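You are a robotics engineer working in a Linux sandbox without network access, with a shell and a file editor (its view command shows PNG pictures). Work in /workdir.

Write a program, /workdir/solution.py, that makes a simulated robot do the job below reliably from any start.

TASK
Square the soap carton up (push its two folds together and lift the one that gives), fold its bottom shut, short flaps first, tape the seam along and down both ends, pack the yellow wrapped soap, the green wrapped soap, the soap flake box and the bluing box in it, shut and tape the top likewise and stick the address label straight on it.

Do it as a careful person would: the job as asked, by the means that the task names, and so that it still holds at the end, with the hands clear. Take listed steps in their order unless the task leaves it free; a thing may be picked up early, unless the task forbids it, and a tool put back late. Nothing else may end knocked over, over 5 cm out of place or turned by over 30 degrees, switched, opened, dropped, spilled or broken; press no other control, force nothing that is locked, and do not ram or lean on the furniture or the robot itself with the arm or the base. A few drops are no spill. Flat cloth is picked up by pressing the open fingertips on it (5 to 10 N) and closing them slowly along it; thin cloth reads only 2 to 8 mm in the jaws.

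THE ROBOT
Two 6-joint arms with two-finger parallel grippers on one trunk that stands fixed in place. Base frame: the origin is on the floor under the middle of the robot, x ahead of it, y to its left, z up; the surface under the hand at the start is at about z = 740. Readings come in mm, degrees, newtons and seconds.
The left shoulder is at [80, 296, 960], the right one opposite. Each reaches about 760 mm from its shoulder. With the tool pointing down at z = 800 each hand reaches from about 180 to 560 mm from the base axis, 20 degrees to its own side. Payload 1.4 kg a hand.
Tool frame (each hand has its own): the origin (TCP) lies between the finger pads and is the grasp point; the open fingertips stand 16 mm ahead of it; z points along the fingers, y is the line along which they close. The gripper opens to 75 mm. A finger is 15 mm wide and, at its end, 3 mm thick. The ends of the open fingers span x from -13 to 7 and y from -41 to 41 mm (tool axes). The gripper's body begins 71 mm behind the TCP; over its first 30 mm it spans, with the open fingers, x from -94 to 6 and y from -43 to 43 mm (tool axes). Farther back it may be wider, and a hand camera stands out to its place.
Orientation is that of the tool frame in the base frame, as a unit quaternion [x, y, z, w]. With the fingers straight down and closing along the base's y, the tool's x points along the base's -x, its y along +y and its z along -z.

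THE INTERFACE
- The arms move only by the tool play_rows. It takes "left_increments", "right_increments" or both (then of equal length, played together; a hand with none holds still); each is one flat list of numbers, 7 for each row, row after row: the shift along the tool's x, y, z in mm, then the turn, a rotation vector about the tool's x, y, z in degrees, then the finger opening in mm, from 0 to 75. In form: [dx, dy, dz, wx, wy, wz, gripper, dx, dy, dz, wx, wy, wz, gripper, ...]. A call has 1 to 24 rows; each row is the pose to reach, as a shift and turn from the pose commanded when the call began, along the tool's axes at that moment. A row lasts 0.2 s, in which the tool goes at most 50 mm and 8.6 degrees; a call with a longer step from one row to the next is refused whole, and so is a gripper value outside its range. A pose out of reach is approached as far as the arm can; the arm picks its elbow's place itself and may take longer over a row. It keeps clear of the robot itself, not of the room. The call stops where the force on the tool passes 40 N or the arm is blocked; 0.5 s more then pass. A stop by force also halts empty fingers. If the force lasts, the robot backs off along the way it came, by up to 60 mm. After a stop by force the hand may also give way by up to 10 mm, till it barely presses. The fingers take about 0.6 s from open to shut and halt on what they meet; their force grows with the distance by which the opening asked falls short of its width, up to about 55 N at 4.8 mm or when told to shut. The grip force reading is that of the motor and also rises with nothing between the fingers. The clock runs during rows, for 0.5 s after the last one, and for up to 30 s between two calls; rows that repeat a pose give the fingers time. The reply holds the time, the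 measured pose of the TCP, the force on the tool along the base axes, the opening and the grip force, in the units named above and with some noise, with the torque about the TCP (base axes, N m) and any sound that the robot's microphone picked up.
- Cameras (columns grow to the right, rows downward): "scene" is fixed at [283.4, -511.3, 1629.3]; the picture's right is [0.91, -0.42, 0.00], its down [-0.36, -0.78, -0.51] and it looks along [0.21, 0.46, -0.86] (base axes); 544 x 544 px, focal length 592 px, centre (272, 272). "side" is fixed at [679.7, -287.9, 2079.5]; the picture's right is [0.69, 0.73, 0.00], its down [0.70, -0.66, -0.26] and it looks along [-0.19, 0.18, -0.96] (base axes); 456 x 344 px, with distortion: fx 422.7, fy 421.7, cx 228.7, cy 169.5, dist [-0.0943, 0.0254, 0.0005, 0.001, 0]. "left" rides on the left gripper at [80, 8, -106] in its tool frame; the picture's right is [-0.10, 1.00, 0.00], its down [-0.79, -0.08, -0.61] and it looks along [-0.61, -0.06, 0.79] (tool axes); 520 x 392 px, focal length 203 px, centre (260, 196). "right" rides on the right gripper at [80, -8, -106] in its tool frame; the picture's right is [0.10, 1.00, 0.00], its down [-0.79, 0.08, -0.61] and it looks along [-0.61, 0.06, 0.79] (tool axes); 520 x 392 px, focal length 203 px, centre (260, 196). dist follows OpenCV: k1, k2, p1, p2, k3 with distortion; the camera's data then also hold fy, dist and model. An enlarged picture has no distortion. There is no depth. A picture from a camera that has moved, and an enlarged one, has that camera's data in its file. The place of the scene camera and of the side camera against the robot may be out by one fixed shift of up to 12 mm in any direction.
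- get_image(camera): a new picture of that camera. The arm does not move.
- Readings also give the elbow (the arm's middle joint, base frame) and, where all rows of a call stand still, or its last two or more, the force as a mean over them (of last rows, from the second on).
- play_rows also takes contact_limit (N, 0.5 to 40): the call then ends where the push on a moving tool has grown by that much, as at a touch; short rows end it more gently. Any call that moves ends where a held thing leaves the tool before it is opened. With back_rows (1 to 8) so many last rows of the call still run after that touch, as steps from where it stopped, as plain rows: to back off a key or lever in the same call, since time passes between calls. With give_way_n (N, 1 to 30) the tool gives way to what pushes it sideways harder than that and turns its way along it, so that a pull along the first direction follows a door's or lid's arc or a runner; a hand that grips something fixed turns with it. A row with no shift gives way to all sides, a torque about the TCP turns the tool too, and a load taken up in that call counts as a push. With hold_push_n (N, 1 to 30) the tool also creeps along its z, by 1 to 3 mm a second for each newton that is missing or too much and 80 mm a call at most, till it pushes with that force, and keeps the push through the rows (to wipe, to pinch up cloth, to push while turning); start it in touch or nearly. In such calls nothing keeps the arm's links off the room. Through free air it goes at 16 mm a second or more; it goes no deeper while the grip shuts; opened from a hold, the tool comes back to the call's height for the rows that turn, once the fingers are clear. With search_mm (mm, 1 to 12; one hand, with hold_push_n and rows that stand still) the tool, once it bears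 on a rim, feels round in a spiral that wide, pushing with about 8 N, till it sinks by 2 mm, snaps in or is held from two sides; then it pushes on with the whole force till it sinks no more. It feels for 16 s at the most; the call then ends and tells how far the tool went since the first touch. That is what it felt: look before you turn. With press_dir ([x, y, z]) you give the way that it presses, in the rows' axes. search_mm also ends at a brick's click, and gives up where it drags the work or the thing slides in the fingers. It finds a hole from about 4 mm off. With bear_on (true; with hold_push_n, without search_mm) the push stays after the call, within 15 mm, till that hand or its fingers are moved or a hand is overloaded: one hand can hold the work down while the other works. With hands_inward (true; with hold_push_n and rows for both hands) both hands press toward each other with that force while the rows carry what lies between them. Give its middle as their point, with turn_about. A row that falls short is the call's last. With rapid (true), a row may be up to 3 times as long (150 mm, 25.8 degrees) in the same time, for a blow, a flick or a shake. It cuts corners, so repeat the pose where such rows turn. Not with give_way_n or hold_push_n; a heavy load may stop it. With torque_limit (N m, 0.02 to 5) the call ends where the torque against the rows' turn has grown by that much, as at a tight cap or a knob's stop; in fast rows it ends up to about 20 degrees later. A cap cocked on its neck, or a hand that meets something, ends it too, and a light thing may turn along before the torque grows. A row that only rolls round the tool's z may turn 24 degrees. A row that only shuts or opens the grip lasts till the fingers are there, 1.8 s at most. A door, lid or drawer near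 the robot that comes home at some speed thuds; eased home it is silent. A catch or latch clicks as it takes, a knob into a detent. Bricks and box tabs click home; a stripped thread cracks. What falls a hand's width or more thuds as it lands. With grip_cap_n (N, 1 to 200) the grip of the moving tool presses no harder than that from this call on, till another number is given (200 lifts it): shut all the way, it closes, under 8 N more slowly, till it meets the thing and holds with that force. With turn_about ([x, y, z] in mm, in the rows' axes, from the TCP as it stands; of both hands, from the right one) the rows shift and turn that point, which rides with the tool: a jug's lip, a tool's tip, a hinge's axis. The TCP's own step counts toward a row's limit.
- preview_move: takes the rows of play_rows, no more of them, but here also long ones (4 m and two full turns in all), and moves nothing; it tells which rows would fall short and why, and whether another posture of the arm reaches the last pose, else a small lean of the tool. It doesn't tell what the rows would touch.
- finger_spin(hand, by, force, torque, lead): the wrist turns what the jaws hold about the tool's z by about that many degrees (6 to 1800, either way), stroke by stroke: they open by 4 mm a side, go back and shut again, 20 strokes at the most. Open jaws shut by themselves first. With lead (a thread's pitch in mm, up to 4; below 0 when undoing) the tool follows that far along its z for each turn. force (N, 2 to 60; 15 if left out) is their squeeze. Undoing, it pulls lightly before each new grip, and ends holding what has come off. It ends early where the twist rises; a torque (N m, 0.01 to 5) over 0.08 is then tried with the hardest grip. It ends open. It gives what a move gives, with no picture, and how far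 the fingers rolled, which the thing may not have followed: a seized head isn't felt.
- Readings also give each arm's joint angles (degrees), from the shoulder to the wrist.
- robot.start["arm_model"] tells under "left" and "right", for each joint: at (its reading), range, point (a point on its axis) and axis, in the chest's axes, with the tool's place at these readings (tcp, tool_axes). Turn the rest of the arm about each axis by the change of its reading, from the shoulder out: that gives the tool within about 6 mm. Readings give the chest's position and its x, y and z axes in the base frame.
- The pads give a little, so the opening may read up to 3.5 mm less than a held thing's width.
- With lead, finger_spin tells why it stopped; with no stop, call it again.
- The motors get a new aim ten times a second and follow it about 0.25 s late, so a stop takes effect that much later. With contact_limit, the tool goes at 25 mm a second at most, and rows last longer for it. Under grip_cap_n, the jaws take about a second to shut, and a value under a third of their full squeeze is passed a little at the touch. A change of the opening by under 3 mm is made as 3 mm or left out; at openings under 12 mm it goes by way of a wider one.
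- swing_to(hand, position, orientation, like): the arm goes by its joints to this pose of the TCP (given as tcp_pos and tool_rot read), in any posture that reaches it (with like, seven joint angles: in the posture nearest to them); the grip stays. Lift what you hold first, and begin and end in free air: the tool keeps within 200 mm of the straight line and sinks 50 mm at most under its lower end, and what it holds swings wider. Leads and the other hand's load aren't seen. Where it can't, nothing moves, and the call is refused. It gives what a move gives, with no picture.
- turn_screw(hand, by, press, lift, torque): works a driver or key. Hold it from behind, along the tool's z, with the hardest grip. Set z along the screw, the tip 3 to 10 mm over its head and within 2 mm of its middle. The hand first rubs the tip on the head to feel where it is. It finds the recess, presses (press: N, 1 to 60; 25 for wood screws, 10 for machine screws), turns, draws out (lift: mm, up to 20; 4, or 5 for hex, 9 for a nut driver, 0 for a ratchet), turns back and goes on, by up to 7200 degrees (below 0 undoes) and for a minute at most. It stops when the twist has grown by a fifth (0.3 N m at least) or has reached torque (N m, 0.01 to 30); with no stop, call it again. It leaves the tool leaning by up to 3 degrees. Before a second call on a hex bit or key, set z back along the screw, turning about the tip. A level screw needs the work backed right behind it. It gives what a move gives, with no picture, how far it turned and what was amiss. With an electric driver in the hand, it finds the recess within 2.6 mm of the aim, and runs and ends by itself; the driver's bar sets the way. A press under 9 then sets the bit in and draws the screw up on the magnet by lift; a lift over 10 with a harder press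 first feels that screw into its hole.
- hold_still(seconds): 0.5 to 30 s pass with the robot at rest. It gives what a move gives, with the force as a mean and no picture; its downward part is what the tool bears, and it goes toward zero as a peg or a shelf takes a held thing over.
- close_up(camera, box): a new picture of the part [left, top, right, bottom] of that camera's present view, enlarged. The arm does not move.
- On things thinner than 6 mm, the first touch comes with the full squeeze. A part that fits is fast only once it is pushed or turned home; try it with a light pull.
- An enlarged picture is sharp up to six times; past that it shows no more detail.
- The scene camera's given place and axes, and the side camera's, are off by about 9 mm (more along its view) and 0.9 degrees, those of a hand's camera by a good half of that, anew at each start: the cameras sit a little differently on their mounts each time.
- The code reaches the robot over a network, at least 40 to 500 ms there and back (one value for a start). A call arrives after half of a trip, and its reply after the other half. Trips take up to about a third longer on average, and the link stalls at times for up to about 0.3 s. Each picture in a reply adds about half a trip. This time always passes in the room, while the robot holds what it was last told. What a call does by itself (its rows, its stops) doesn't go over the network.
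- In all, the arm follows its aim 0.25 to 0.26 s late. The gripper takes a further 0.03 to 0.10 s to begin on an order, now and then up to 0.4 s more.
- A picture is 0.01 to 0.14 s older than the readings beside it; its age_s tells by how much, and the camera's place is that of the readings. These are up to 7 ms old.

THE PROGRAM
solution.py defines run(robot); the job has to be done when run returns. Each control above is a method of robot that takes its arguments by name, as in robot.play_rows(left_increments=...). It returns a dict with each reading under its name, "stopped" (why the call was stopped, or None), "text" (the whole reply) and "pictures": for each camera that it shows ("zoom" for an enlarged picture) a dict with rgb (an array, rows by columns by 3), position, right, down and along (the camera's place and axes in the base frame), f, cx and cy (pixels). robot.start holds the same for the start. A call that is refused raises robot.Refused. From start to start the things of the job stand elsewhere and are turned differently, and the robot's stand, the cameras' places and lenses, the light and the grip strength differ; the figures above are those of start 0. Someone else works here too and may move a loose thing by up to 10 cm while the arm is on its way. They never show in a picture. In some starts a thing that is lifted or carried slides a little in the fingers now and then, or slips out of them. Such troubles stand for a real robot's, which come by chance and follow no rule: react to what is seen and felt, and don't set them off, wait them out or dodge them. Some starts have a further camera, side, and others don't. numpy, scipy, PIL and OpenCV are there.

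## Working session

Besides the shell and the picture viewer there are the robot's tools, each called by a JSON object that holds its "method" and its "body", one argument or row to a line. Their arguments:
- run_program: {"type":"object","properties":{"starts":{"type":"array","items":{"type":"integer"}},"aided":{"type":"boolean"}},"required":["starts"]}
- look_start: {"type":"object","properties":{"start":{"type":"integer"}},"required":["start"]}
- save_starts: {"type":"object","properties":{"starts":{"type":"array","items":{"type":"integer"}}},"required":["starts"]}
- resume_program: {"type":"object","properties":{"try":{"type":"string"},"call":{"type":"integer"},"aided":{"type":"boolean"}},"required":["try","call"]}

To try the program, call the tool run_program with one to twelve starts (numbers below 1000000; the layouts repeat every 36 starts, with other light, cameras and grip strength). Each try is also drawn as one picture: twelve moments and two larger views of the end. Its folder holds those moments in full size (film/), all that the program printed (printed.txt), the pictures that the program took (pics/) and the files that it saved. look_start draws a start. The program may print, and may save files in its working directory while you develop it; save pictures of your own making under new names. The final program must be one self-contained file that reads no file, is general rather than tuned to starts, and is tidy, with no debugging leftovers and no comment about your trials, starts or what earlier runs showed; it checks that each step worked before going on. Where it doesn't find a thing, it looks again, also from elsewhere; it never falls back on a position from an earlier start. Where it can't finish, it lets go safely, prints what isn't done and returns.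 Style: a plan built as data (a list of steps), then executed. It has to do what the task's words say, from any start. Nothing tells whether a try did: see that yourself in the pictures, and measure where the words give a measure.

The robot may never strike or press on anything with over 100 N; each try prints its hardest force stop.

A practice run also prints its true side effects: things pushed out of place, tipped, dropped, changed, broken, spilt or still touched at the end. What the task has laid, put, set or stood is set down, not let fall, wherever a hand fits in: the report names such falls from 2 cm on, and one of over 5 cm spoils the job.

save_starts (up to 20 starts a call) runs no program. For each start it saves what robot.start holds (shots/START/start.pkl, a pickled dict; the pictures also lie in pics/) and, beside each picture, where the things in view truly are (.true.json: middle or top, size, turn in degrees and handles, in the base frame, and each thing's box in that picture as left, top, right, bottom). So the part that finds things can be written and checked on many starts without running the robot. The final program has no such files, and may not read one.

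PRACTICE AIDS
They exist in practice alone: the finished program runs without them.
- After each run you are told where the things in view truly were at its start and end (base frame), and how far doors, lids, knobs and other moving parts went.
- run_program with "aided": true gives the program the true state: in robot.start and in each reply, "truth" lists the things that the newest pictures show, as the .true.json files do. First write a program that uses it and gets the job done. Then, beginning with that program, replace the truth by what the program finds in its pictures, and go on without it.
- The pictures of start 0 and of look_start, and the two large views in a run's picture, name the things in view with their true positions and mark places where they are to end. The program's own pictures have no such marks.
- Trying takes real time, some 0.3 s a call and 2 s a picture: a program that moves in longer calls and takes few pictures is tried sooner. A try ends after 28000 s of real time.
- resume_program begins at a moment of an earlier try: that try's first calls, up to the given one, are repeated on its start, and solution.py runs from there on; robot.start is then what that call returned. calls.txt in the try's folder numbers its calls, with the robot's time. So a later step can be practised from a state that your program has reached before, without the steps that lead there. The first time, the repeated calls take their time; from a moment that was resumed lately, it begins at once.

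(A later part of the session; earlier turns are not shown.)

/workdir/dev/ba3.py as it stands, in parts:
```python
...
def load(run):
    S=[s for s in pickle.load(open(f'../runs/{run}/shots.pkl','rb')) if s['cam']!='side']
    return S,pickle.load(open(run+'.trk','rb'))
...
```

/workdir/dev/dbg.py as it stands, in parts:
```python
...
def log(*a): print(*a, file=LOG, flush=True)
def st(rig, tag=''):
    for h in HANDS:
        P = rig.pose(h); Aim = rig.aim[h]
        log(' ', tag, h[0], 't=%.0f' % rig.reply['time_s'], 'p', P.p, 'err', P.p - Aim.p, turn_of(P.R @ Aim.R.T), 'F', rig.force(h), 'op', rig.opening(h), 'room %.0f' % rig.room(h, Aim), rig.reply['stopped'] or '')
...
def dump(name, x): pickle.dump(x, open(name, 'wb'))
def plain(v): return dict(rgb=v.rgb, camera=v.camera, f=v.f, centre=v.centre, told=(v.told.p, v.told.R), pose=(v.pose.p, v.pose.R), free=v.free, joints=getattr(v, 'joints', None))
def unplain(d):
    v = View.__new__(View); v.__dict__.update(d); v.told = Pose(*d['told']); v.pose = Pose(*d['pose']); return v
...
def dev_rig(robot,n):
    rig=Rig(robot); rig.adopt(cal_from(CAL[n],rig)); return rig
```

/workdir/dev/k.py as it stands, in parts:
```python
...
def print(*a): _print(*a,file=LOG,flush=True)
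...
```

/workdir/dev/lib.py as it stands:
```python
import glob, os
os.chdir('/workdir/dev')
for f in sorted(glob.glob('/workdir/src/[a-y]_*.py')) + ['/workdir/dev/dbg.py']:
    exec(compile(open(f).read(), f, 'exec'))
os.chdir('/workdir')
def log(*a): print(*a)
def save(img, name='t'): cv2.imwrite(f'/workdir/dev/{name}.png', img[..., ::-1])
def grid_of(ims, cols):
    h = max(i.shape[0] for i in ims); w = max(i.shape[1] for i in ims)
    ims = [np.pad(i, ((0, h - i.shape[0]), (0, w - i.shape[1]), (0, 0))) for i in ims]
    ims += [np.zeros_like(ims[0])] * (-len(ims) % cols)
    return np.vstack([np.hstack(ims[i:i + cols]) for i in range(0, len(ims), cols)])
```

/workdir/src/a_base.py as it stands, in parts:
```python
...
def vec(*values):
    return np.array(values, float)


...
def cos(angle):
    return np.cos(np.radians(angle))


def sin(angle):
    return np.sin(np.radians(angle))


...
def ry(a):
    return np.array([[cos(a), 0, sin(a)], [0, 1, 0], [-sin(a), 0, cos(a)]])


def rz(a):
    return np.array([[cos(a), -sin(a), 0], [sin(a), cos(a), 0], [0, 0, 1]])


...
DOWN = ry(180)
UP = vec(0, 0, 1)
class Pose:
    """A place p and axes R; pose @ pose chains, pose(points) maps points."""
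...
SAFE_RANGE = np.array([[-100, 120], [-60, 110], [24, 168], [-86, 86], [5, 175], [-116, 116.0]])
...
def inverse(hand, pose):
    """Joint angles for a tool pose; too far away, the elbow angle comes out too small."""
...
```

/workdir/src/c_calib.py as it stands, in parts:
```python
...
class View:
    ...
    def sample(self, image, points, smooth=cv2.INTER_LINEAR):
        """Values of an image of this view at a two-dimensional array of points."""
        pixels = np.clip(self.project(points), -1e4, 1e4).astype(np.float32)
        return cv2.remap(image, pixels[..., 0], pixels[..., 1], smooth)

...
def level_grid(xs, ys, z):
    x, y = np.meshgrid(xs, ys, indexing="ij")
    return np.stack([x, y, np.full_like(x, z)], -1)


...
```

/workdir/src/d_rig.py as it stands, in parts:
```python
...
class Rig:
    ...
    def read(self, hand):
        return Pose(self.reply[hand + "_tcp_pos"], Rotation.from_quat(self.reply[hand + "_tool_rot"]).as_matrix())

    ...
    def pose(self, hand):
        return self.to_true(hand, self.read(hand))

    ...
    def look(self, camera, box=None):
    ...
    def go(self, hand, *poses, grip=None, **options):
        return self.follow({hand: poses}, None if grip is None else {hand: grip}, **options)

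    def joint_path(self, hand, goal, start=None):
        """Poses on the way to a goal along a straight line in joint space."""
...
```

View /workdir/dev/t.png

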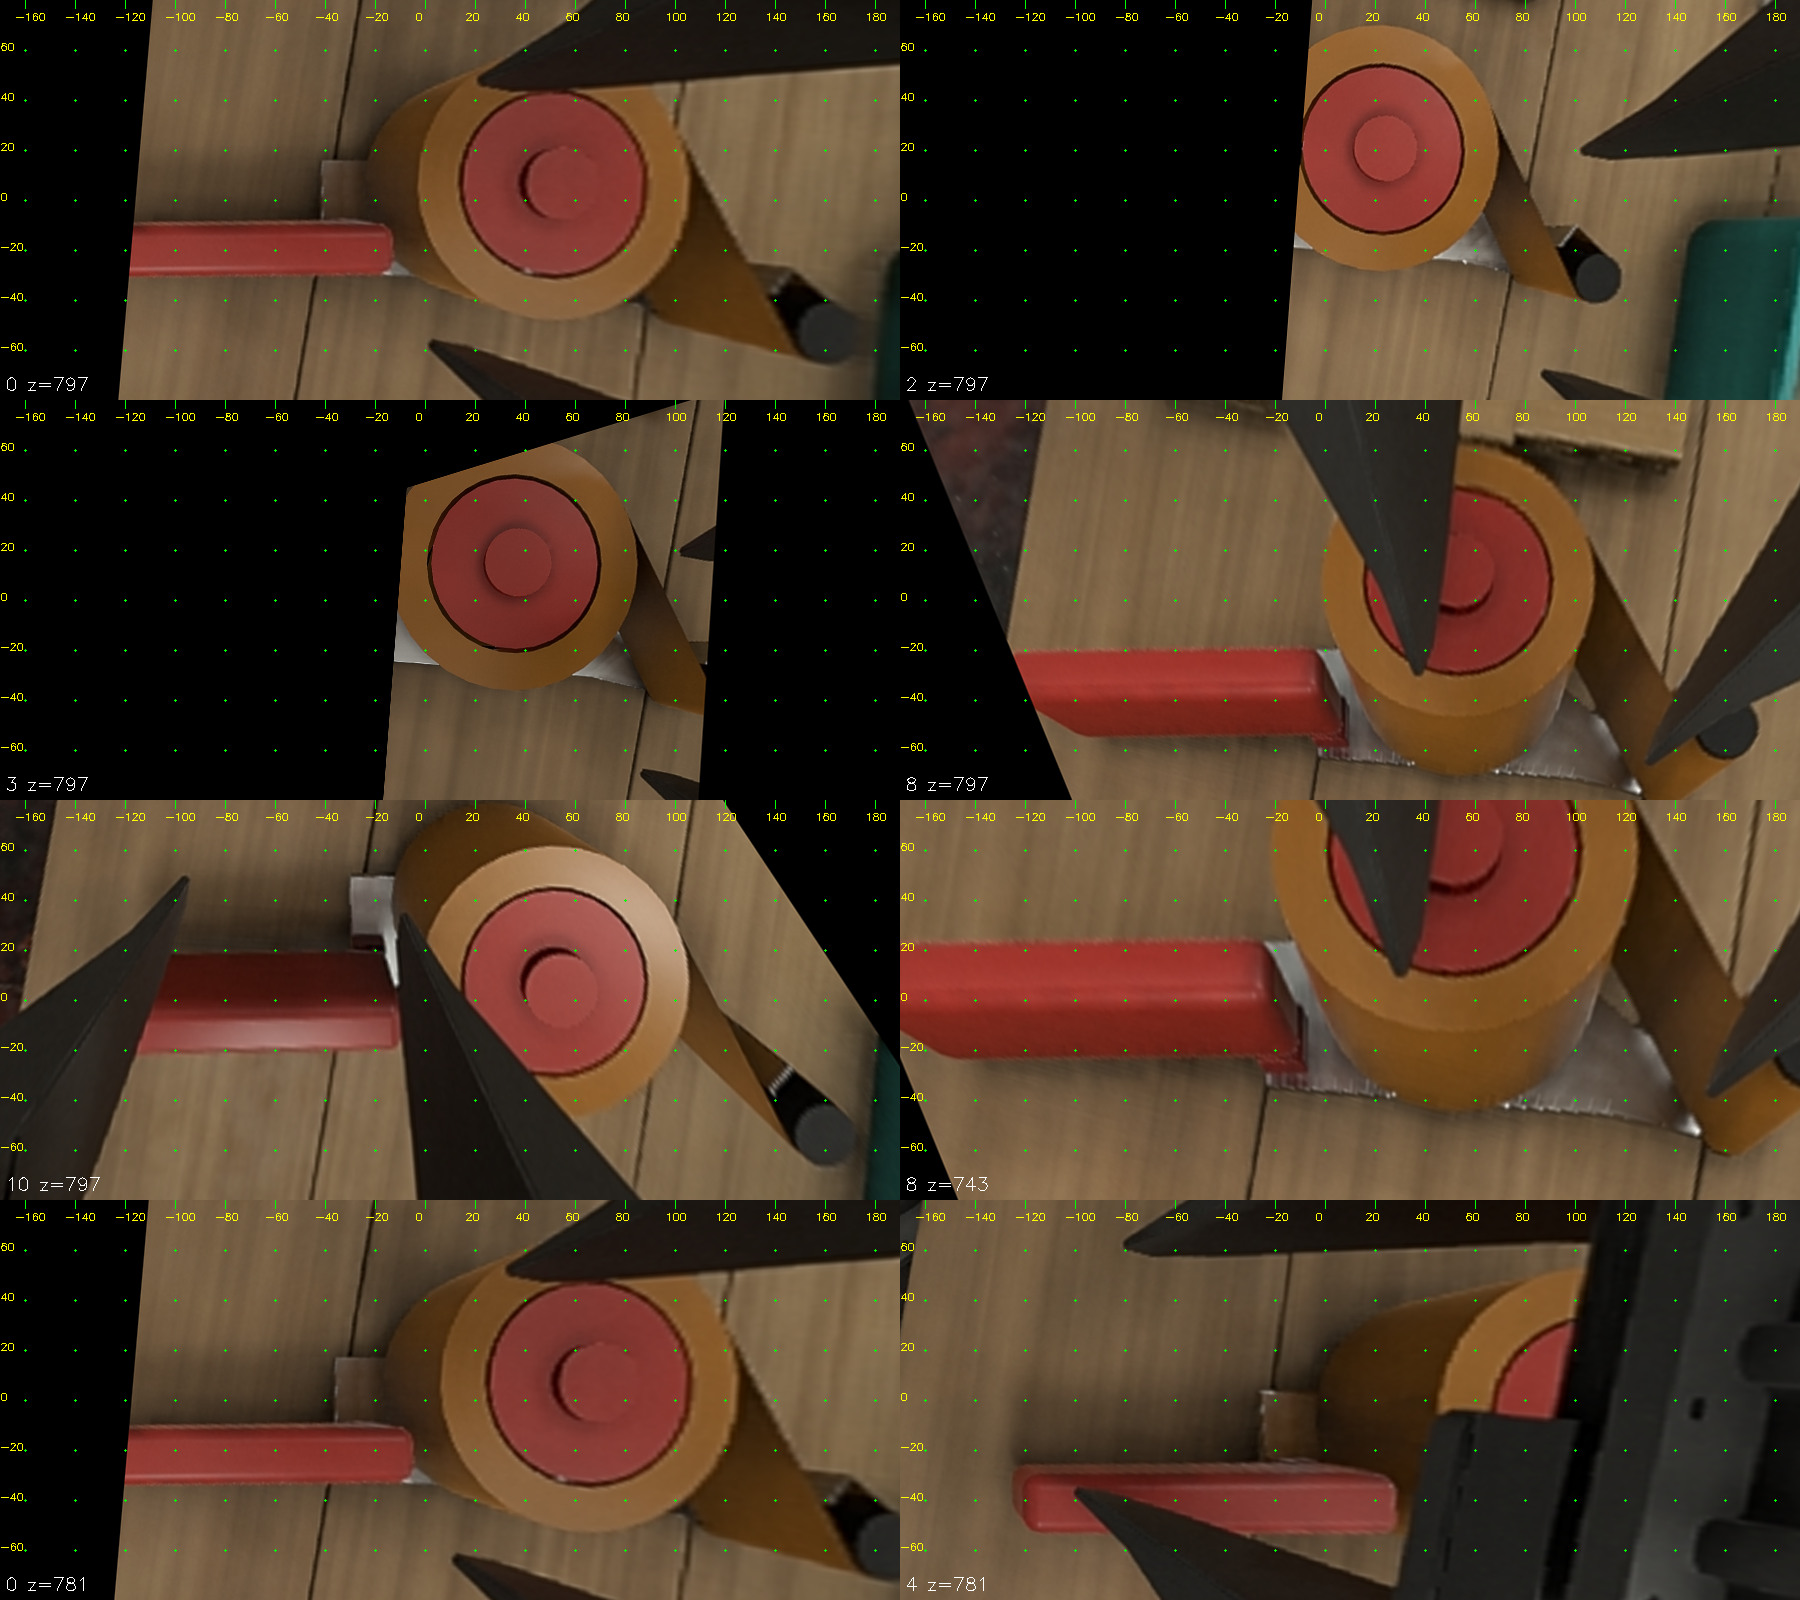

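```bash
cd /workdir && cat runs/012_start0/calls.txt | cut -c1-200; cat > dev/g2.py <<'E'
exec(open('/workdir/dev/lib.py').read())
V=[unplain(d) for d in pickle.load(open('runs/012_start0/v.pkl','rb'))]
for k,v in enumerate(V): print(k,v.told.p,v.pose.p,v.joints,v.f,v.centre)
E
python3 dev/g2.py; cat runs/012_start0/pics/007_right.json; cat runs/012_start0/pics/009_zoom.json
```

```text
1 5.6 s play_rows
2 7.0 s play_rows
3 7.4 s get_image
4 7.9 s close_up
5 10.5 s play_rows
6 10.9 s get_image
7 11.4 s close_up
8 14.7 s play_rows
9 15.0 s get_image
10 15.6 s close_up
11 20.4 s play_rows
12 20.8 s get_image
13 21.3 s close_up
14 27.2 s play_rows
15 29.5 s play_rows
16 29.8 s get_image
17 30.3 s close_up
18 36.3 s play_rows
19 38.1 s play_rows
20 38.5 s get_image
21 39.0 s close_up
22 39.5 s get_image
23 41.5 s play_rows
0 [ 309.  -488.4  966.2] [ 311.1 -499.2  965.2] [-27.2  38.6  81.7  62.7  89.9 -21.9] 203.3 [260. 196.]
1 [ 309.  -488.5  966.2] [ 311.1 -499.3  965.2] [-27.2  38.6  81.7  62.7  89.9 -22. ] 406.6 [260. 392.]
2 [ 411.5 -495.2  940.3] [ 414.1 -504.3  939. ] [-22.6  72.5  24.7  86.   89.8 -17.9] 203.3 [260. 196.]
3 [ 411.8 -495.3  939.5] [ 414.5 -504.4  938.2] [-22.6  72.7  24.5  86.   89.8 -17.9] 406.6 [260. 392.]
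4 [ 247.1 -493.6  958.3] [ 249.1 -505.5  956.2] [-31.7  35.9  95.6  63.2  94.1 -26.3] 203.3 [260. 196.]
5 [ 248.  -494.2  958.7] [ 250.  -506.1  956.7] [-31.7  35.9  95.4  63.2  94.1 -26.3] 406.6 [260. 392.]
6 [ 460.3 -354.2  940.9] [ 457.1 -346.   942.7] [-24.1  44.2  77.4  61.9  90.1  70.6] 203.3 [260. 196.]
7 [ 460.4 -354.1  940.9] [ 457.2 -345.9  942.7] [-24.1  44.2  77.3  61.9  90.1  70.6] 406.6 [260. 392.]
8 [ 470.9 -612.3  945.7] [ 490.6 -618.6  953.5] [-23.6  54.2  57.1  71.8  89.8 -97.8] 203.3 [260. 196.]
9 [ 470.9 -612.3  945.7] [ 490.6 -618.6  953.5] [-23.6  54.2  57.1  71.8  89.8 -97.8] 406.6 [260. 392.]
10 [ 344.  -369.8  936.9] [ 340.3 -364.3  937.3] [-34.5  26.3 108.8  49.1  89.7  59.9] 203.3 [260. 196.]
11 [ 344.  -369.8  936.9] [ 340.3 -364.3  937.3] [-34.5  26.3 108.8  49.1  89.7  59.9] 406.6 [260. 392.]
{"position": [411.5, -495.2, 940.3], "right": [-0.0148, 0.9996, 0.0253], "down": [0.8202, -0.0023, 0.5721], "along": [0.5718, 0.0292, -0.8198], "f": 203.3, "cx": 260.0, "cy": 196.0, "age_s": 0.044}{"position": [411.8, -495.3, 939.5], "right": [-0.015, 0.9996, 0.0249], "down": [0.8198, -0.002, 0.5726], "along": [0.5724, 0.029, -0.8195], "f": 406.6, "cx": 260.0, "cy": 392.0, "age_s": 0.045}
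```

```bash
cd /workdir && cat > dev/g2.py <<'E'
exec(open('/workdir/dev/lib.py').read())
V=[unplain(d) for d in pickle.load(open('runs/012_start0/v.pkl','rb'))]
ims=[]
for k in (0,1,2,3,4,5):
    v=V[k]; P=level_grid(np.arange(700,250,-.9),np.arange(-280,-700,-.9),740)
    im=v.sample(v.rgb,P,cv2.INTER_CUBIC); im[::50,::2]=255; im[::2,::50]=255; cv2.putText(im,str(k),(5,30),0,1,(255,255,0)); ims.append(im)
save(grid_of(ims,3))
E
python3 dev/g2.py; ls runs/012_start0/film; cat runs/012_start0/printed.txt
```

```text
00_0s.png
01_6s.png
02_6s.png
03_11s.png
04_20s.png
05_20s.png
06_27s.png
07_27s.png
08_36s.png
09_42s.png
10_42s.png
11_42s.png
```

View /workdir/dev/t.png

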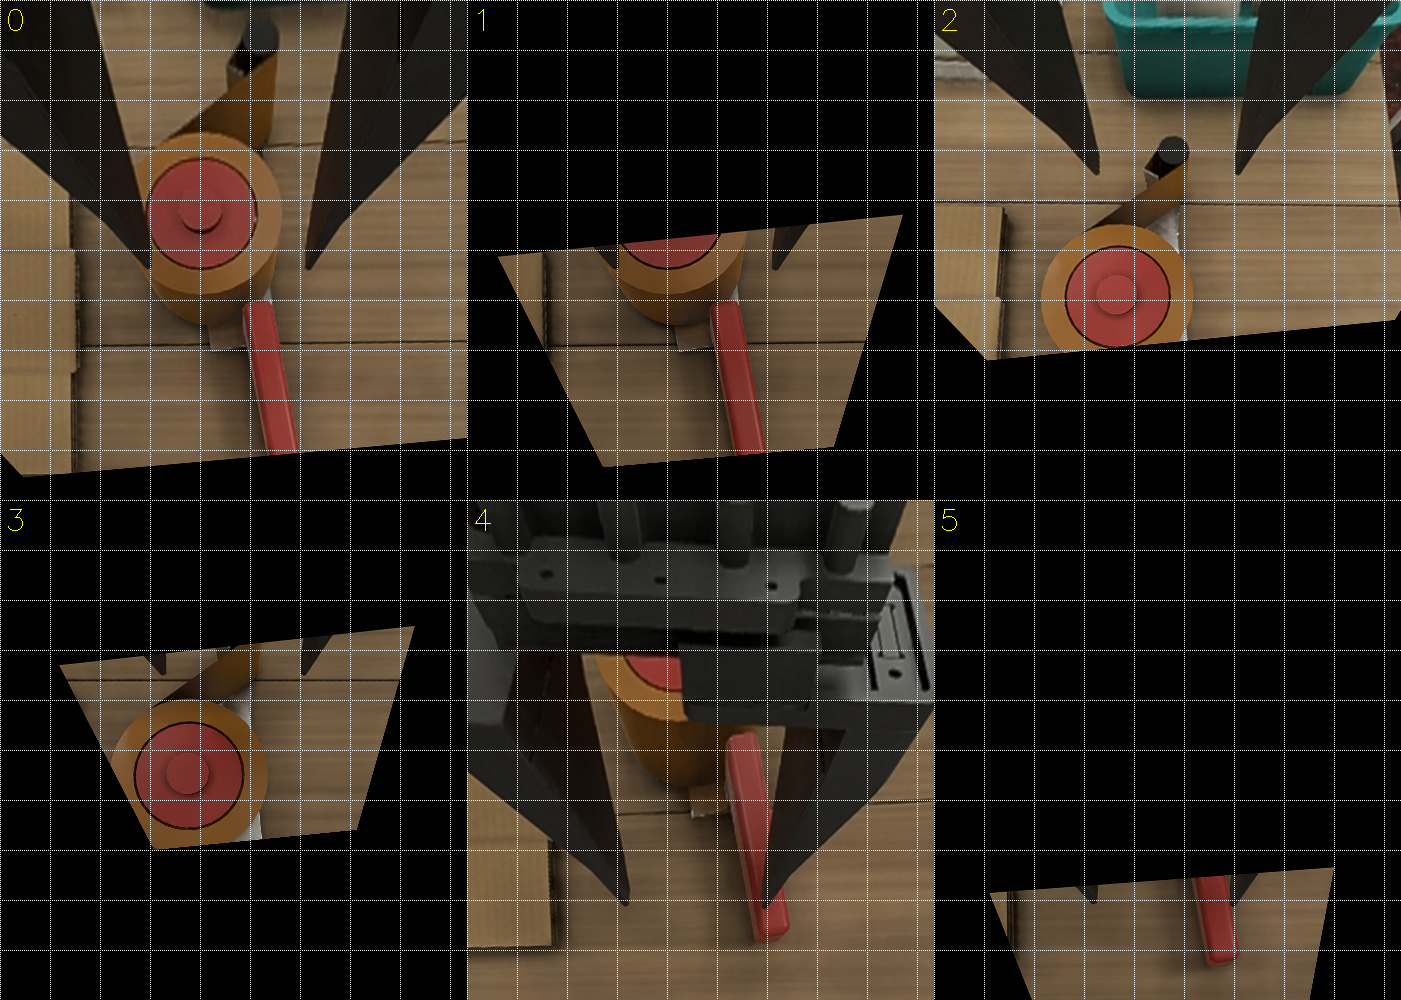

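View /workdir/runs/012_start0/film.png

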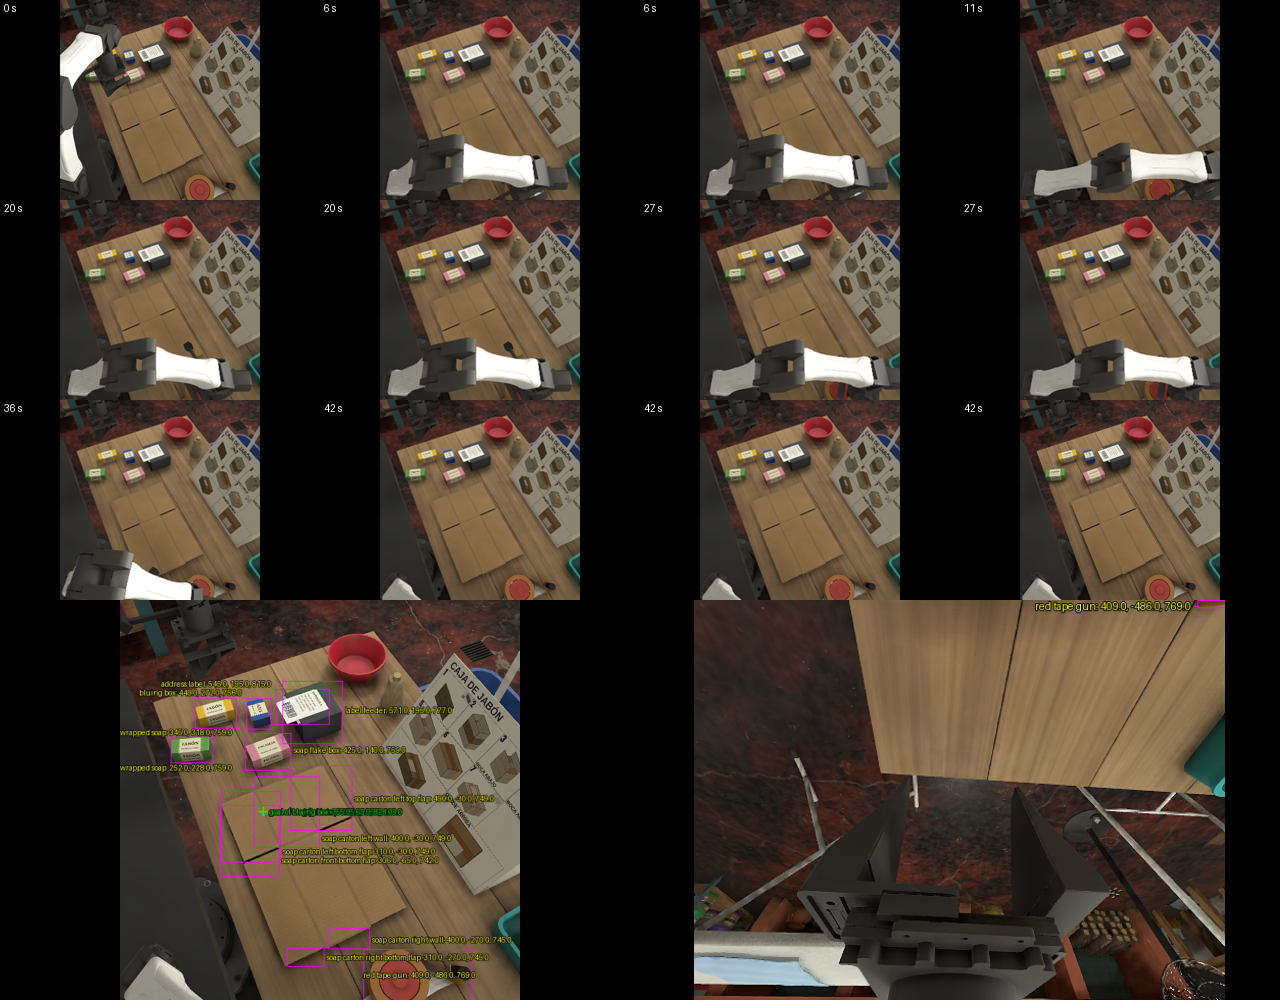

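```bash
cd /workdir && cat > dev/e7.py <<'E'
def run(robot):
    rig=dev_rig(robot,0); V=[]
    for p,R in [((400,-490,850),DOWN),((500,-490,840),DOWN),((320,-500,840),ry(10)@DOWN),((440,-400,850),DOWN),((320,-400,850),DOWN)]:
        P=Pose(p,R); rig.go('right',*rig.joint_path('right',P),rest=2); st(rig); log(rig.reply['right_joint angles'], inverse('right',rig.read('right')))
        for k in range(4):
            r=robot.get_image(camera='right'); log('   ',r['time_s'],r['right_joint angles'],r['right_tcp_pos'],r['pictures']['right']['position'],r['pictures']['right'].get('age_s'))
            v=rig.look('right'); V.append(plain(v))
    dump('v.pkl',V)
E
./mk dev/e7.py
```

```text
13:49:11
```

{"method": "run_program", "body": {
  "starts": [0],
  "aided": true
}}

```text
start 0: the program crashed; ended at 8 s after 3 calls; force stops 0; side effects: none; picture: runs/013_start0/film.png
truly, at the start (base frame, mm): soap carton middle [400.0, -65.0, 742.0], turned -90.0 degrees; wrapped soap middle [345.0, 318.0, 759.0], turned -5.0 degrees; soap carton inside top [355.0, -65.0, 828.0], turned -90.0 degrees; wrapped soap middle [252.0, 228.0, 759.0], turned -19.0 degrees; soap flake box middle [425.0, 140.0, 759.0], turned 0.0 degrees; bluing box middle [449.0, 272.0, 756.0], turned -96.0 degrees; address label middle [545.0, 195.0, 815.0], turned -90.0 degrees; soap carton left bottom flap middle [310.0, -30.0, 749.0], turned to 0.0 degrees (shut 90.0, open 0.0); soap carton front bottom flap middle [306.0, -65.0, 742.0], turned to 0.0 degrees (shut 90.0, open 0.0); soap carton left wall middle [400.0, -30.0, 749.0], turned to 2.0 degrees (shut 90.0, open 0.0); soap carton left top flap middle [490.0, -30.0, 749.0], turned to 0.0 degrees (shut 90.0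, open 0.0); soap carton back bottom flap middle [306.0, -235.0, 752.0], turned to 0.0 degrees (shut 90.0, open 0.0); soap carton front top flap middle [494.0, -65.0, 742.0], turned to 0.0 degrees (shut 90.0, open 0.0); soap carton back wall middle [400.0, -235.0, 752.0], turned to 178.0 degrees (shut 90.0, open 0.0); soap carton right bottom flap middle [310.0, -270.0, 745.0], turned to -0.0 degrees (shut 90.0, open 0.0); label feeder middle [571.0, 195.0, 777.0], turned -90.0 degrees
truly, at the end (base frame, mm): soap carton middle [400.0, -65.0, 742.0], turned -90.0 degrees; wrapped soap middle [345.0, 318.0, 759.0], turned -5.0 degrees; soap carton inside top [355.0, -65.0, 828.0], turned -90.0 degrees; wrapped soap middle [252.0, 228.0, 759.0], turned -19.0 degrees; soap flake box middle [425.0, 140.0, 759.0], turned 0.0 degrees; bluing box middle [449.0, 272.0, 756.0], turned -96.0 degrees; address label middle [545.0, 195.0, 815.0], turned -90.0 degrees; red tape gun middle [409.0, -486.0, 769.0], turned 10.0 degrees; soap carton right wall middle [400.0, -270.0, 745.0], turned to 2.0 degrees (shut 90.0, open 0.0); soap carton right bottom flap middle [310.0, -270.0, 745.0], turned to -0.0 degrees (shut 90.0, open 0.0); soap carton right top flap middle [490.0, -270.0, 745.0], turned to -0.0 degrees (shut 90.0, open 0.0); soap carton back wall middle [400.0, -235.0, 752.0], turned to 178.0 degrees (shut 90.0, open 0.0); soap carton back bottom flap middle [306.0, -235.0, 752.0], turned to 0.0 degrees (shut 90.0, open 0.0); soap carton back top flap middle [494.0, -235.0, 752.0], turned to 0.0 degrees (shut 90.0, open 0.0); label feeder middle [571.0, 195.0, 777.0], turned -90.0 degrees; laundry soap ball middle [723.0, -535.0, 780.0], turned -90.0 degrees
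truly, parts that move: soap carton left bottom flap turns from 90 (shut) to 0 (open) degrees: 0 at the start, 0 to 0 on the way, 0 at the end; soap carton front bottom flap turns from 90 (shut) to 0 (open) degrees: 0 at the start, 0 to 0 on the way, 0 at the end; soap carton left wall turns from 90 (shut) to 0 (open) degrees: 2 at the start, 2 to 2 on the way, 2 at the end; soap carton left top flap turns from 90 (shut) to 0 (open) degrees: 0 at the start, 0 to 0 on the way, 0 at the end; soap carton back bottom flap turns from 90 (shut) to 0 (open) degrees: 0 at the start, 0 to 0 on the way, 0 at the end; soap carton front top flap turns from 90 (shut) to 0 (open) degrees: 0 at the start, 0 to 0 on the way, 0 at the end; soap carton back wall turns from 90 (shut) to 0 (open) degrees: 178 at the start, 178 to 178 on the way, 178 at the end; soap carton right bottom flap turns from 90 (shut) to 0 (open) degrees: -0 at the start, -0 to -0 on the way, -0 at the end
Traceback (most recent call last):
  File "solution.py", line 564, in run
    r=robot.get_image(camera='right'); log('   ',r['time_s'],r['right_joint angles'],r['right_tcp_pos'],r['pictures']['right']['position'],r['pictures']['right'].get('age_s'))
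                                                 ~^^^^^^^^^^
KeyError: 'time_s'
```

```bash
cd /workdir && cat > dev/e7.py <<'E'
def run(robot):
    rig=dev_rig(robot,0); V=[]
    for p,R in [((400,-490,850),DOWN),((500,-490,840),DOWN),((320,-500,840),ry(10)@DOWN),((440,-400,850),DOWN),((320,-400,850),DOWN)]:
        P=Pose(p,R); rig.go('right',*rig.joint_path('right',P),rest=2); st(rig); log(rig.reply['right_joint angles'], inverse('right',rig.read('right')))
        for k in range(4):
            v=rig.look('right'); V.append(plain(v)); log('  ',v.told.p,v.joints)
        rig.reply=robot.hold_still(seconds=.5); st(rig);  log(rig.reply['right_joint angles'])
    dump('v.pkl',V)
E
./mk dev/e7.py
```

```text
13:50:11
```

{"method": "run_program", "body": {
  "starts": [0],
  "aided": true
}}

```text
start 0: the program ran to its end; ended at 35 s after 31 calls; force stops 0; side effects: none; picture: runs/014_start0/film.png
truly, at the start (base frame, mm): soap carton middle [400.0, -65.0, 742.0], turned -90.0 degrees; wrapped soap middle [345.0, 318.0, 759.0], turned -5.0 degrees; soap carton inside top [355.0, -65.0, 828.0], turned -90.0 degrees; wrapped soap middle [252.0, 228.0, 759.0], turned -19.0 degrees; soap flake box middle [425.0, 140.0, 759.0], turned 0.0 degrees; bluing box middle [449.0, 272.0, 756.0], turned -96.0 degrees; address label middle [545.0, 195.0, 815.0], turned -90.0 degrees; soap carton left bottom flap middle [310.0, -30.0, 749.0], turned to 0.0 degrees (shut 90.0, open 0.0); soap carton front bottom flap middle [306.0, -65.0, 742.0], turned to 0.0 degrees (shut 90.0, open 0.0); soap carton left wall middle [400.0, -30.0, 749.0], turned to 2.0 degrees (shut 90.0, open 0.0); soap carton left top flap middle [490.0, -30.0, 749.0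], turned to 0.0 degrees (shut 90.0, open 0.0); soap carton back bottom flap middle [306.0, -235.0, 752.0], turned to 0.0 degrees (shut 90.0, open 0.0); soap carton front top flap middle [494.0, -65.0, 742.0], turned to 0.0 degrees (shut 90.0, open 0.0); soap carton back wall middle [400.0, -235.0, 752.0], turned to 178.0 degrees (shut 90.0, open 0.0); soap carton right bottom flap middle [310.0, -270.0, 745.0], turned to -0.0 degrees (shut 90.0, open 0.0); label feeder middle [571.0, 195.0, 777.0], turned -90.0 degrees
truly, at the end (base frame, mm): soap carton middle [400.0, -65.0, 742.0], turned -90.0 degrees; wrapped soap middle [345.0, 318.0, 759.0], turned -5.0 degrees; soap carton inside top [355.0, -65.0, 828.0], turned -90.0 degrees; wrapped soap middle [252.0, 228.0, 759.0], turned -19.0 degrees; soap flake box middle [425.0, 140.0, 759.0], turned 0.0 degrees; bluing box middle [449.0, 272.0, 756.0], turned -96.0 degrees; address label middle [545.0, 195.0, 815.0], turned -90.0 degrees; soap carton right bottom flap middle [310.0, -270.0, 745.0], turned to -0.0 degrees (shut 90.0, open 0.0); red tape gun middle [409.0, -486.0, 769.0], turned 10.0 degrees; soap carton back bottom flap middle [306.0, -235.0, 752.0], turned to 0.0 degrees (shut 90.0, open 0.0); soap carton right wall middle [400.0, -270.0, 745.0], turned to 2.0 degrees (shut 90.0, open 0.0); soap carton back wall middle [400.0, -235.0, 752.0], turned to 178.0 degrees (shut 90.0, open 0.0); soap carton back top flap middle [494.0, -235.0, 752.0], turned to 0.0 degrees (shut 90.0, open 0.0); label feeder middle [571.0, 195.0, 777.0], turned -90.0 degrees; soap carton front bottom flap middle [306.0, -65.0, 742.0], turned to 0.0 degrees (shut 90.0, open 0.0); soap carton left bottom flap middle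 [310.0, -30.0, 749.0], turned to 0.0 degrees (shut 90.0, open 0.0)
truly, parts that move: soap carton left bottom flap turns from 90 (shut) to 0 (open) degrees: 0 at the start, 0 to 0 on the way, 0 at the end; soap carton front bottom flap turns from 90 (shut) to 0 (open) degrees: 0 at the start, 0 to 0 on the way, 0 at the end; soap carton left wall turns from 90 (shut) to 0 (open) degrees: 2 at the start, 2 to 2 on the way, 2 at the end; soap carton left top flap turns from 90 (shut) to 0 (open) degrees: 0 at the start, 0 to 0 on the way, 0 at the end; soap carton back bottom flap turns from 90 (shut) to 0 (open) degrees: 0 at the start, 0 to 0 on the way, 0 at the end; soap carton front top flap turns from 90 (shut) to 0 (open) degrees: 0 at the start, 0 to 0 on the way, 0 at the end; soap carton back wall turns from 90 (shut) to 0 (open) degrees: 178 at the start, 178 to 178 on the way, 178 at the end; soap carton right bottom flap turns from 90 (shut) to 0 (open) degrees: -0 at the start, -0 to -0 on the way, -0 at the end
```

```bash
cd /workdir && ./last; cat > dev/g2.py <<'E'
exec(open('/workdir/dev/lib.py').read())
V=[unplain(d) for d in pickle.load(open(sorted(glob.glob('runs/*/v.pkl'))[-1],'rb'))]
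ims=[]
for k in range(len(V)):
    v=V[k]; P=level_grid(np.arange(700,250,-1.5),np.arange(-200,-700,-1.5),740)
    im=v.sample(v.rgb,P,cv2.INTER_CUBIC); im[::50,::2]=255; im[::2,::50]=255; cv2.putText(im,str(k),(5,30),0,1,(255,255,0)); ims.append(im)
save(grid_of(ims,4))
E
python3 dev/g2.py
```

```text
13:51:30
runs/014_start0
   l t=7 p [ 323.3  234.9 1004.3] err [ 0.1  0.1 -0. ] [ 0. -0.  0.] F [-0.1 -0.1 -0.2] op 75.1 room 4 
   r t=7 p [ 398.5 -491.4  856. ] err [-1.5 -1.4  6. ] [-0.4 -0.4 -0.4] F [-2.2  1.5  0.4] op 75.1 room 23 
[-27.2, 38.7, 0.0, 81.9, 62.5, 89.9, -21.9] [-27.2  38.7  81.8  62.6  89.9 -22. ]
   [ 309.  -488.4  966.2] [-27.2  38.6  81.7  62.7  89.9 -21.9]
   [ 309.  -488.5  966.2] [-27.2  38.6  81.7  62.7  89.9 -22. ]
   [ 309.  -488.5  966.2] [-27.2  38.6  81.7  62.7  89.9 -22. ]
   [ 309.  -488.5  966.2] [-27.2  38.6  81.7  62.7  89.9 -22. ]
   l t=11 p [ 323.3  234.9 1004.3] err [ 0.1  0.1 -0. ] [ 0. -0.  0.] F [ 0.2  0.  -0.1] op 75.1 room 4 
   r t=11 p [ 398.4 -491.5  855.8] err [-1.6 -1.5  5.8] [-0.4 -0.4 -0.4] F [-1.2  0.9  0.8] op 75.1 room 23 
[-27.3, 38.7, 0.0, 81.9, 62.5, 89.9, -21.9]
   l t=13 p [ 323.3  234.9 1004.3] err [ 0.1  0.1 -0. ] [ 0. -0.  0.] F [0.1 0.1 0.5] op 75.1 room 4 
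   r t=13 p [ 498.8 -494.   833.2] err [-1.2 -4.  -6.8] [-0.1  0.4 -0. ] F [-5.   1.7  0.1] op 75.1 room -2 
[-22.5, 73.0, 0.0, 23.3, 87.6, 89.9, -17.6] [-22.5  72.8  23.6  87.4  89.9 -17.6]
   [ 410.2 -494.   934.3] [-22.5  75.2  21.8  88.5  90.  -17.6]
   [ 412.3 -494.9  939.9] [-22.5  73.9  22.2  87.3  90.  -17.6]
   [ 412.4 -494.9  939.7] [-22.5  74.   22.1  87.4  90.  -17.6]
   [ 412.4 -494.9  939.7] [-22.5  73.9  22.2  87.3  90.  -17.6]
   l t=16 p [ 323.3  234.9 1004.3] err [ 0.1  0.1 -0. ] [ 0. -0.  0.] F [ 0.1 -0.1  0.1] op 75.1 room 4 
   r t=16 p [ 500.4 -494.6  827.3] err [  0.4  -4.6 -12.7] [-0.1  0.3 -0. ] F [ 6.8 -3.4 -1. ] op 75.1 room -2 
[-22.5, 73.5, 0.0, 23.6, 86.7, 89.9, -17.6]
   l t=20 p [ 323.3  234.9 1004.3] err [ 0.1  0.1 -0. ] [ 0. -0.  0.] F [0.3 0.1 0.3] op 75.1 room 4 
   r t=20 p [ 312.8 -493.4  831.2] err [-7.2  6.6 -8.8] [ 1.4  1.4 -0.4] F [ 1.6 -0.4 -1.6] op 75.1 room 23 
[-31.8, 36.1, 0.0, 95.7, 62.9, 94.1, -26.1] [-31.8  36.   95.8  62.8  94.1 -26.1]
   [ 247.3 -493.7  957.6] [-31.7  36.   95.6  63.1  94.1 -26.2]
   [ 247.6 -493.8  957.7] [-31.7  36.   95.5  63.1  94.1 -26.2]
   [ 248.9 -494.8  958.5] [-31.8  36.   95.1  63.1  94.1 -26.2]
   [ 248.9 -494.8  958.5] [-31.8  36.   95.1  63.1  94.1 -26.2]
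   l t=23 p [ 323.3  234.9 1004.3] err [ 0.1  0.1 -0. ] [ 0. -0.  0.] F [ 0.  -0.3  0.3] op 75.1 room 4 
   r t=23 p [ 315.3 -495.3  832.6] err [-4.7  4.7 -7.4] [ 1.3  0.9 -0.4] F [-1.   1.2 -1.9] op 75.1 room 23 
[-31.8, 36.0, 0.0, 95.2, 62.9, 94.1, -26.3]
   l t=26 p [ 323.3  234.7 1004.3] err [ 0.1 -0.1 -0. ] [ 0.  -0.  -0.1] F [-0.1  0.   0. ] op 75.1 room 4 
   r t=26 p [ 438.5 -404.   850.8] err [-1.5 -4.   0.8] [-0.7  0.   0.1] F [-3.5  0.6 -0.1] op 75.1 room 22 
[-14.3, 41.0, 0.0, 79.1, 63.2, 90.3, -9.5] [-14.3  41.1  79.   63.3  90.4  -9.4]
   [ 350.1 -403.6  962.3] [-14.3  41.   79.   63.4  90.4  -9.5]
   [ 350.2 -403.6  962.3] [-14.3  41.   78.9  63.5  90.3  -9.5]
   [ 350.2 -403.6  962.3] [-14.3  41.   78.9  63.5  90.4  -9.5]
   [ 350.2 -403.5  962.3] [-14.3  41.   78.9  63.4  90.4  -9.5]
   l t=29 p [ 323.3  234.9 1004.3] err [ 0.1  0.1 -0. ] [ 0. -0.  0.] F [-0.1  0.  -0.2] op 75.1 room 4 
   r t=29 p [ 438.8 -404.2  850.9] err [-1.2 -4.2  0.9] [-0.7 -0.1  0.1] F [-3.3  1.  -0.1] op 75.1 room 22 
[-14.3, 41.0, 0.0, 79.1, 63.2, 90.3, -9.5]
   l t=32 p [ 323.3  234.9 1004.3] err [ 0.1  0.1 -0. ] [ 0. -0.  0.] F [0.1 0.1 0.1] op 75.1 room 4 
   r t=32 p [ 319.8 -399.2  848.3] err [-0.2  0.8 -1.7] [-0.3  0.7 -0.3] F [ 3.9 -0.5 -0.4] op 75.1 room 35 
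[-18.6, 18.6, 0.0, 114.9, 50.8, 90.1, -13.4] [-18.6  18.6 114.9  50.8  90.1 -13.4]
   [ 233.1 -397.   961.3] [-18.6  18.5 114.7  51.1  90.1 -13.5]
   [ 233.1 -397.   961.3] [-18.6  18.5 114.7  51.1  90.1 -13.5]
   [ 233.  -397.   961.3] [-18.6  18.5 114.7  51.1  90.1 -13.5]
   [ 233.  -397.   961.3] [-18.6  18.5 114.7  51.1  90.1 -13.5]
   l t=35 p [ 323.3  234.9 1004.3] err [ 0.1  0.1 -0. ] [ 0. -0.  0.] F [0.1 0.1 0.1] op 75.1 room 4 
   r t=35 p [ 319.6 -399.2  848.3] err [-0.4  0.8 -1.7] [-0.3  0.7 -0.4] F [ 3.   0.  -0.2] op 75.1 room 35 
[-18.6, 18.6, 0.0, 114.9, 50.8, 90.1, -13.4]
```

View /workdir/dev/t.png

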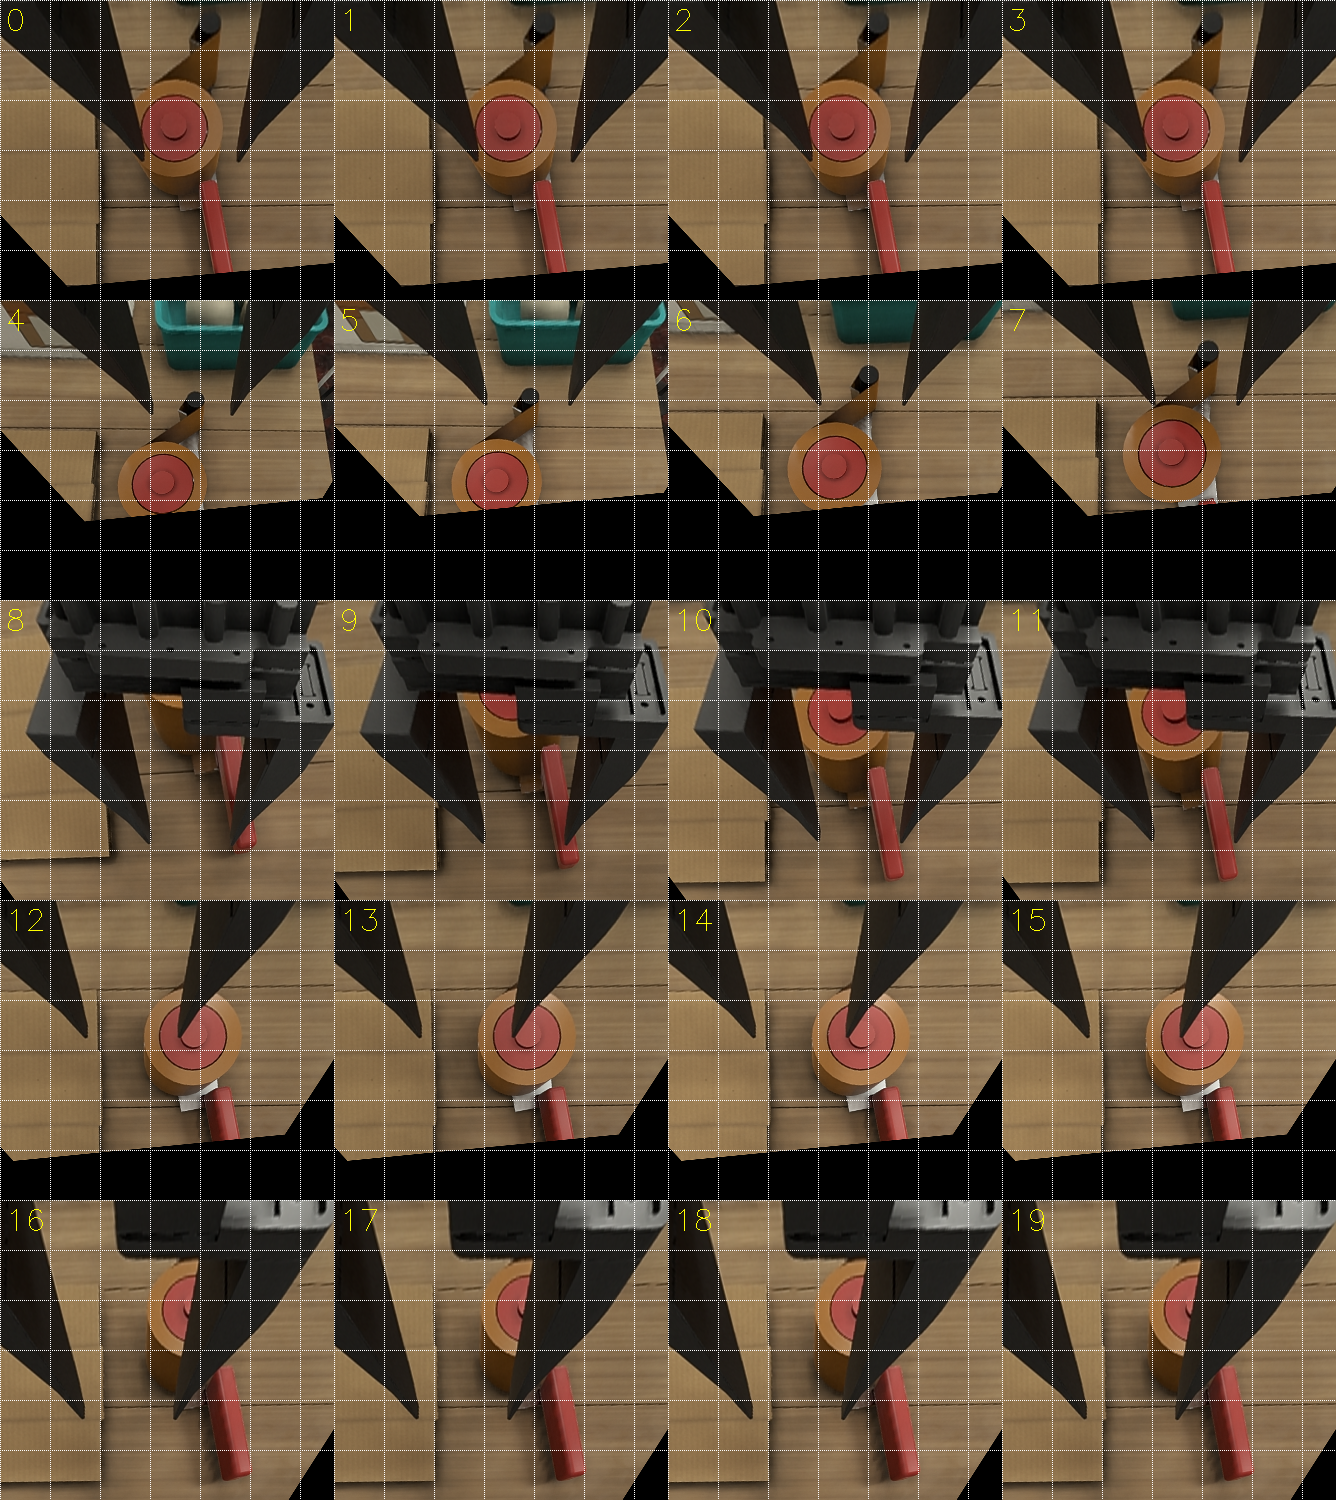

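```bash
cd /workdir
cat > dev/k2.py <<'E'
exec(open('/workdir/dev/lib.py').read())
RANGE=SAFE_RANGE.copy(); RANGE[2,0]=35
def room(h,P):
    q=inverse(h,P); return min((q-RANGE[:,0]).min(),(RANGE[:,1]-q).min()),q
def gun(c,hd,s,z,beta):
    t=vec(cos(hd),sin(hd),0); zg=np.cross(UP,t); x=-(t*cos(beta)+UP*sin(beta))
    return Pose(vec(*c,z)+s*t,np.column_stack([x,np.cross(zg,x),zg]))
for flip in (0,1):
  for al in (-30,0,20,35,50):
    T=Pose((-200,35,-5),ry(-al)@DOWN@rz(180*flip))
    res=[]
    for cx in range(300,561,40):
      for cy in range(-400,121,40):
        for hd in range(0,360,15):
            m=99
            for zt in (845,930):
              for s,dz,b in ((-131,-40,85),(131,-40,40),(-125,11,75),(125,11,45)):
                m=min(m,room('right',gun((cx,cy),hd,s,zt+dz,b)@T)[0])
                if m<-15: break
              if m<-15: break
            res.append((round(m),cx,cy,hd))
    res.sort(reverse=True)
    print(flip,al,res[:6], 'pick',[round(room('right',Pose(p,rz(y))@Pose((161,-52,0))@T)[0]) for p,y in (((409,-486,769),10),((511,-511,769),-3))])
E
python3 dev/k2.py
```

```text
0 -30 [(-17, 300, -200, 30), (-17, 300, -240, 15), (-17, 300, -400, 345), (-18, 300, 120, 195), (-18, 300, -360, 345), (-19, 300, -280, 0)] pick [6, -88]
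0 0 [(-15, 420, -360, 15), (-15, 380, -400, 0), (-15, 340, -200, 30), (-16, 340, -80, 60), (-16, 300, -120, 45), (-16, 300, -240, 15)] pick [45, 15]
0 20 [(-7, 420, -240, 165), (-10, 340, 80, 195), (-10, 300, -280, 135), (-11, 420, 0, 180), (-14, 540, -200, 150), (-14, 500, -80, 165)] pick [54, 52]
0 35 [(-7, 300, -320, 105), (-8, 300, -240, 135), (-8, 300, -280, 120), (-9, 300, -360, 105), (-11, 300, -240, 120), (-12, 300, -360, 90)] pick [42, 62]
0 50 [(-14, 340, -320, 105), (-15, 500, 80, 45), (-15, 500, -120, 15), (-15, 500, -360, 30), (-15, 420, 40, 165), (-15, 420, -200, 0)] pick [33, 48]
1 -30 [(1, 540, 120, 135), (-3, 540, 80, 135), (-4, 540, 120, 150), (-6, 540, 120, 120), (-6, 500, 120, 150), (-6, 500, 120, 135)] pick [-29, -43]
1 0 [(38, 540, 0, 120), (37, 540, 80, 135), (37, 460, 120, 135), (35, 500, 80, 135), (34, 500, 120, 135), (34, 500, 0, 120)] pick [-15, -36]
1 20 [(42, 540, -200, 120), (41, 500, -80, 135), (40, 540, -320, 105), (39, 540, -160, 120), (39, 500, -40, 135), (38, 540, -360, 105)] pick [-9, -33]
1 35 [(29, 500, -200, 120), (29, 460, -120, 135), (28, 500, -320, 105), (28, 460, -80, 135), (28, 460, -280, 120), (27, 500, -160, 120)] pick [-7, -34]
1 50 [(14, 420, -160, 135), (14, 420, -280, 120), (13, 420, -360, 105), (12, 420, -120, 135), (12, 380, -120, 150), (12, 380, -400, 105)] pick [-9, -38]
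```

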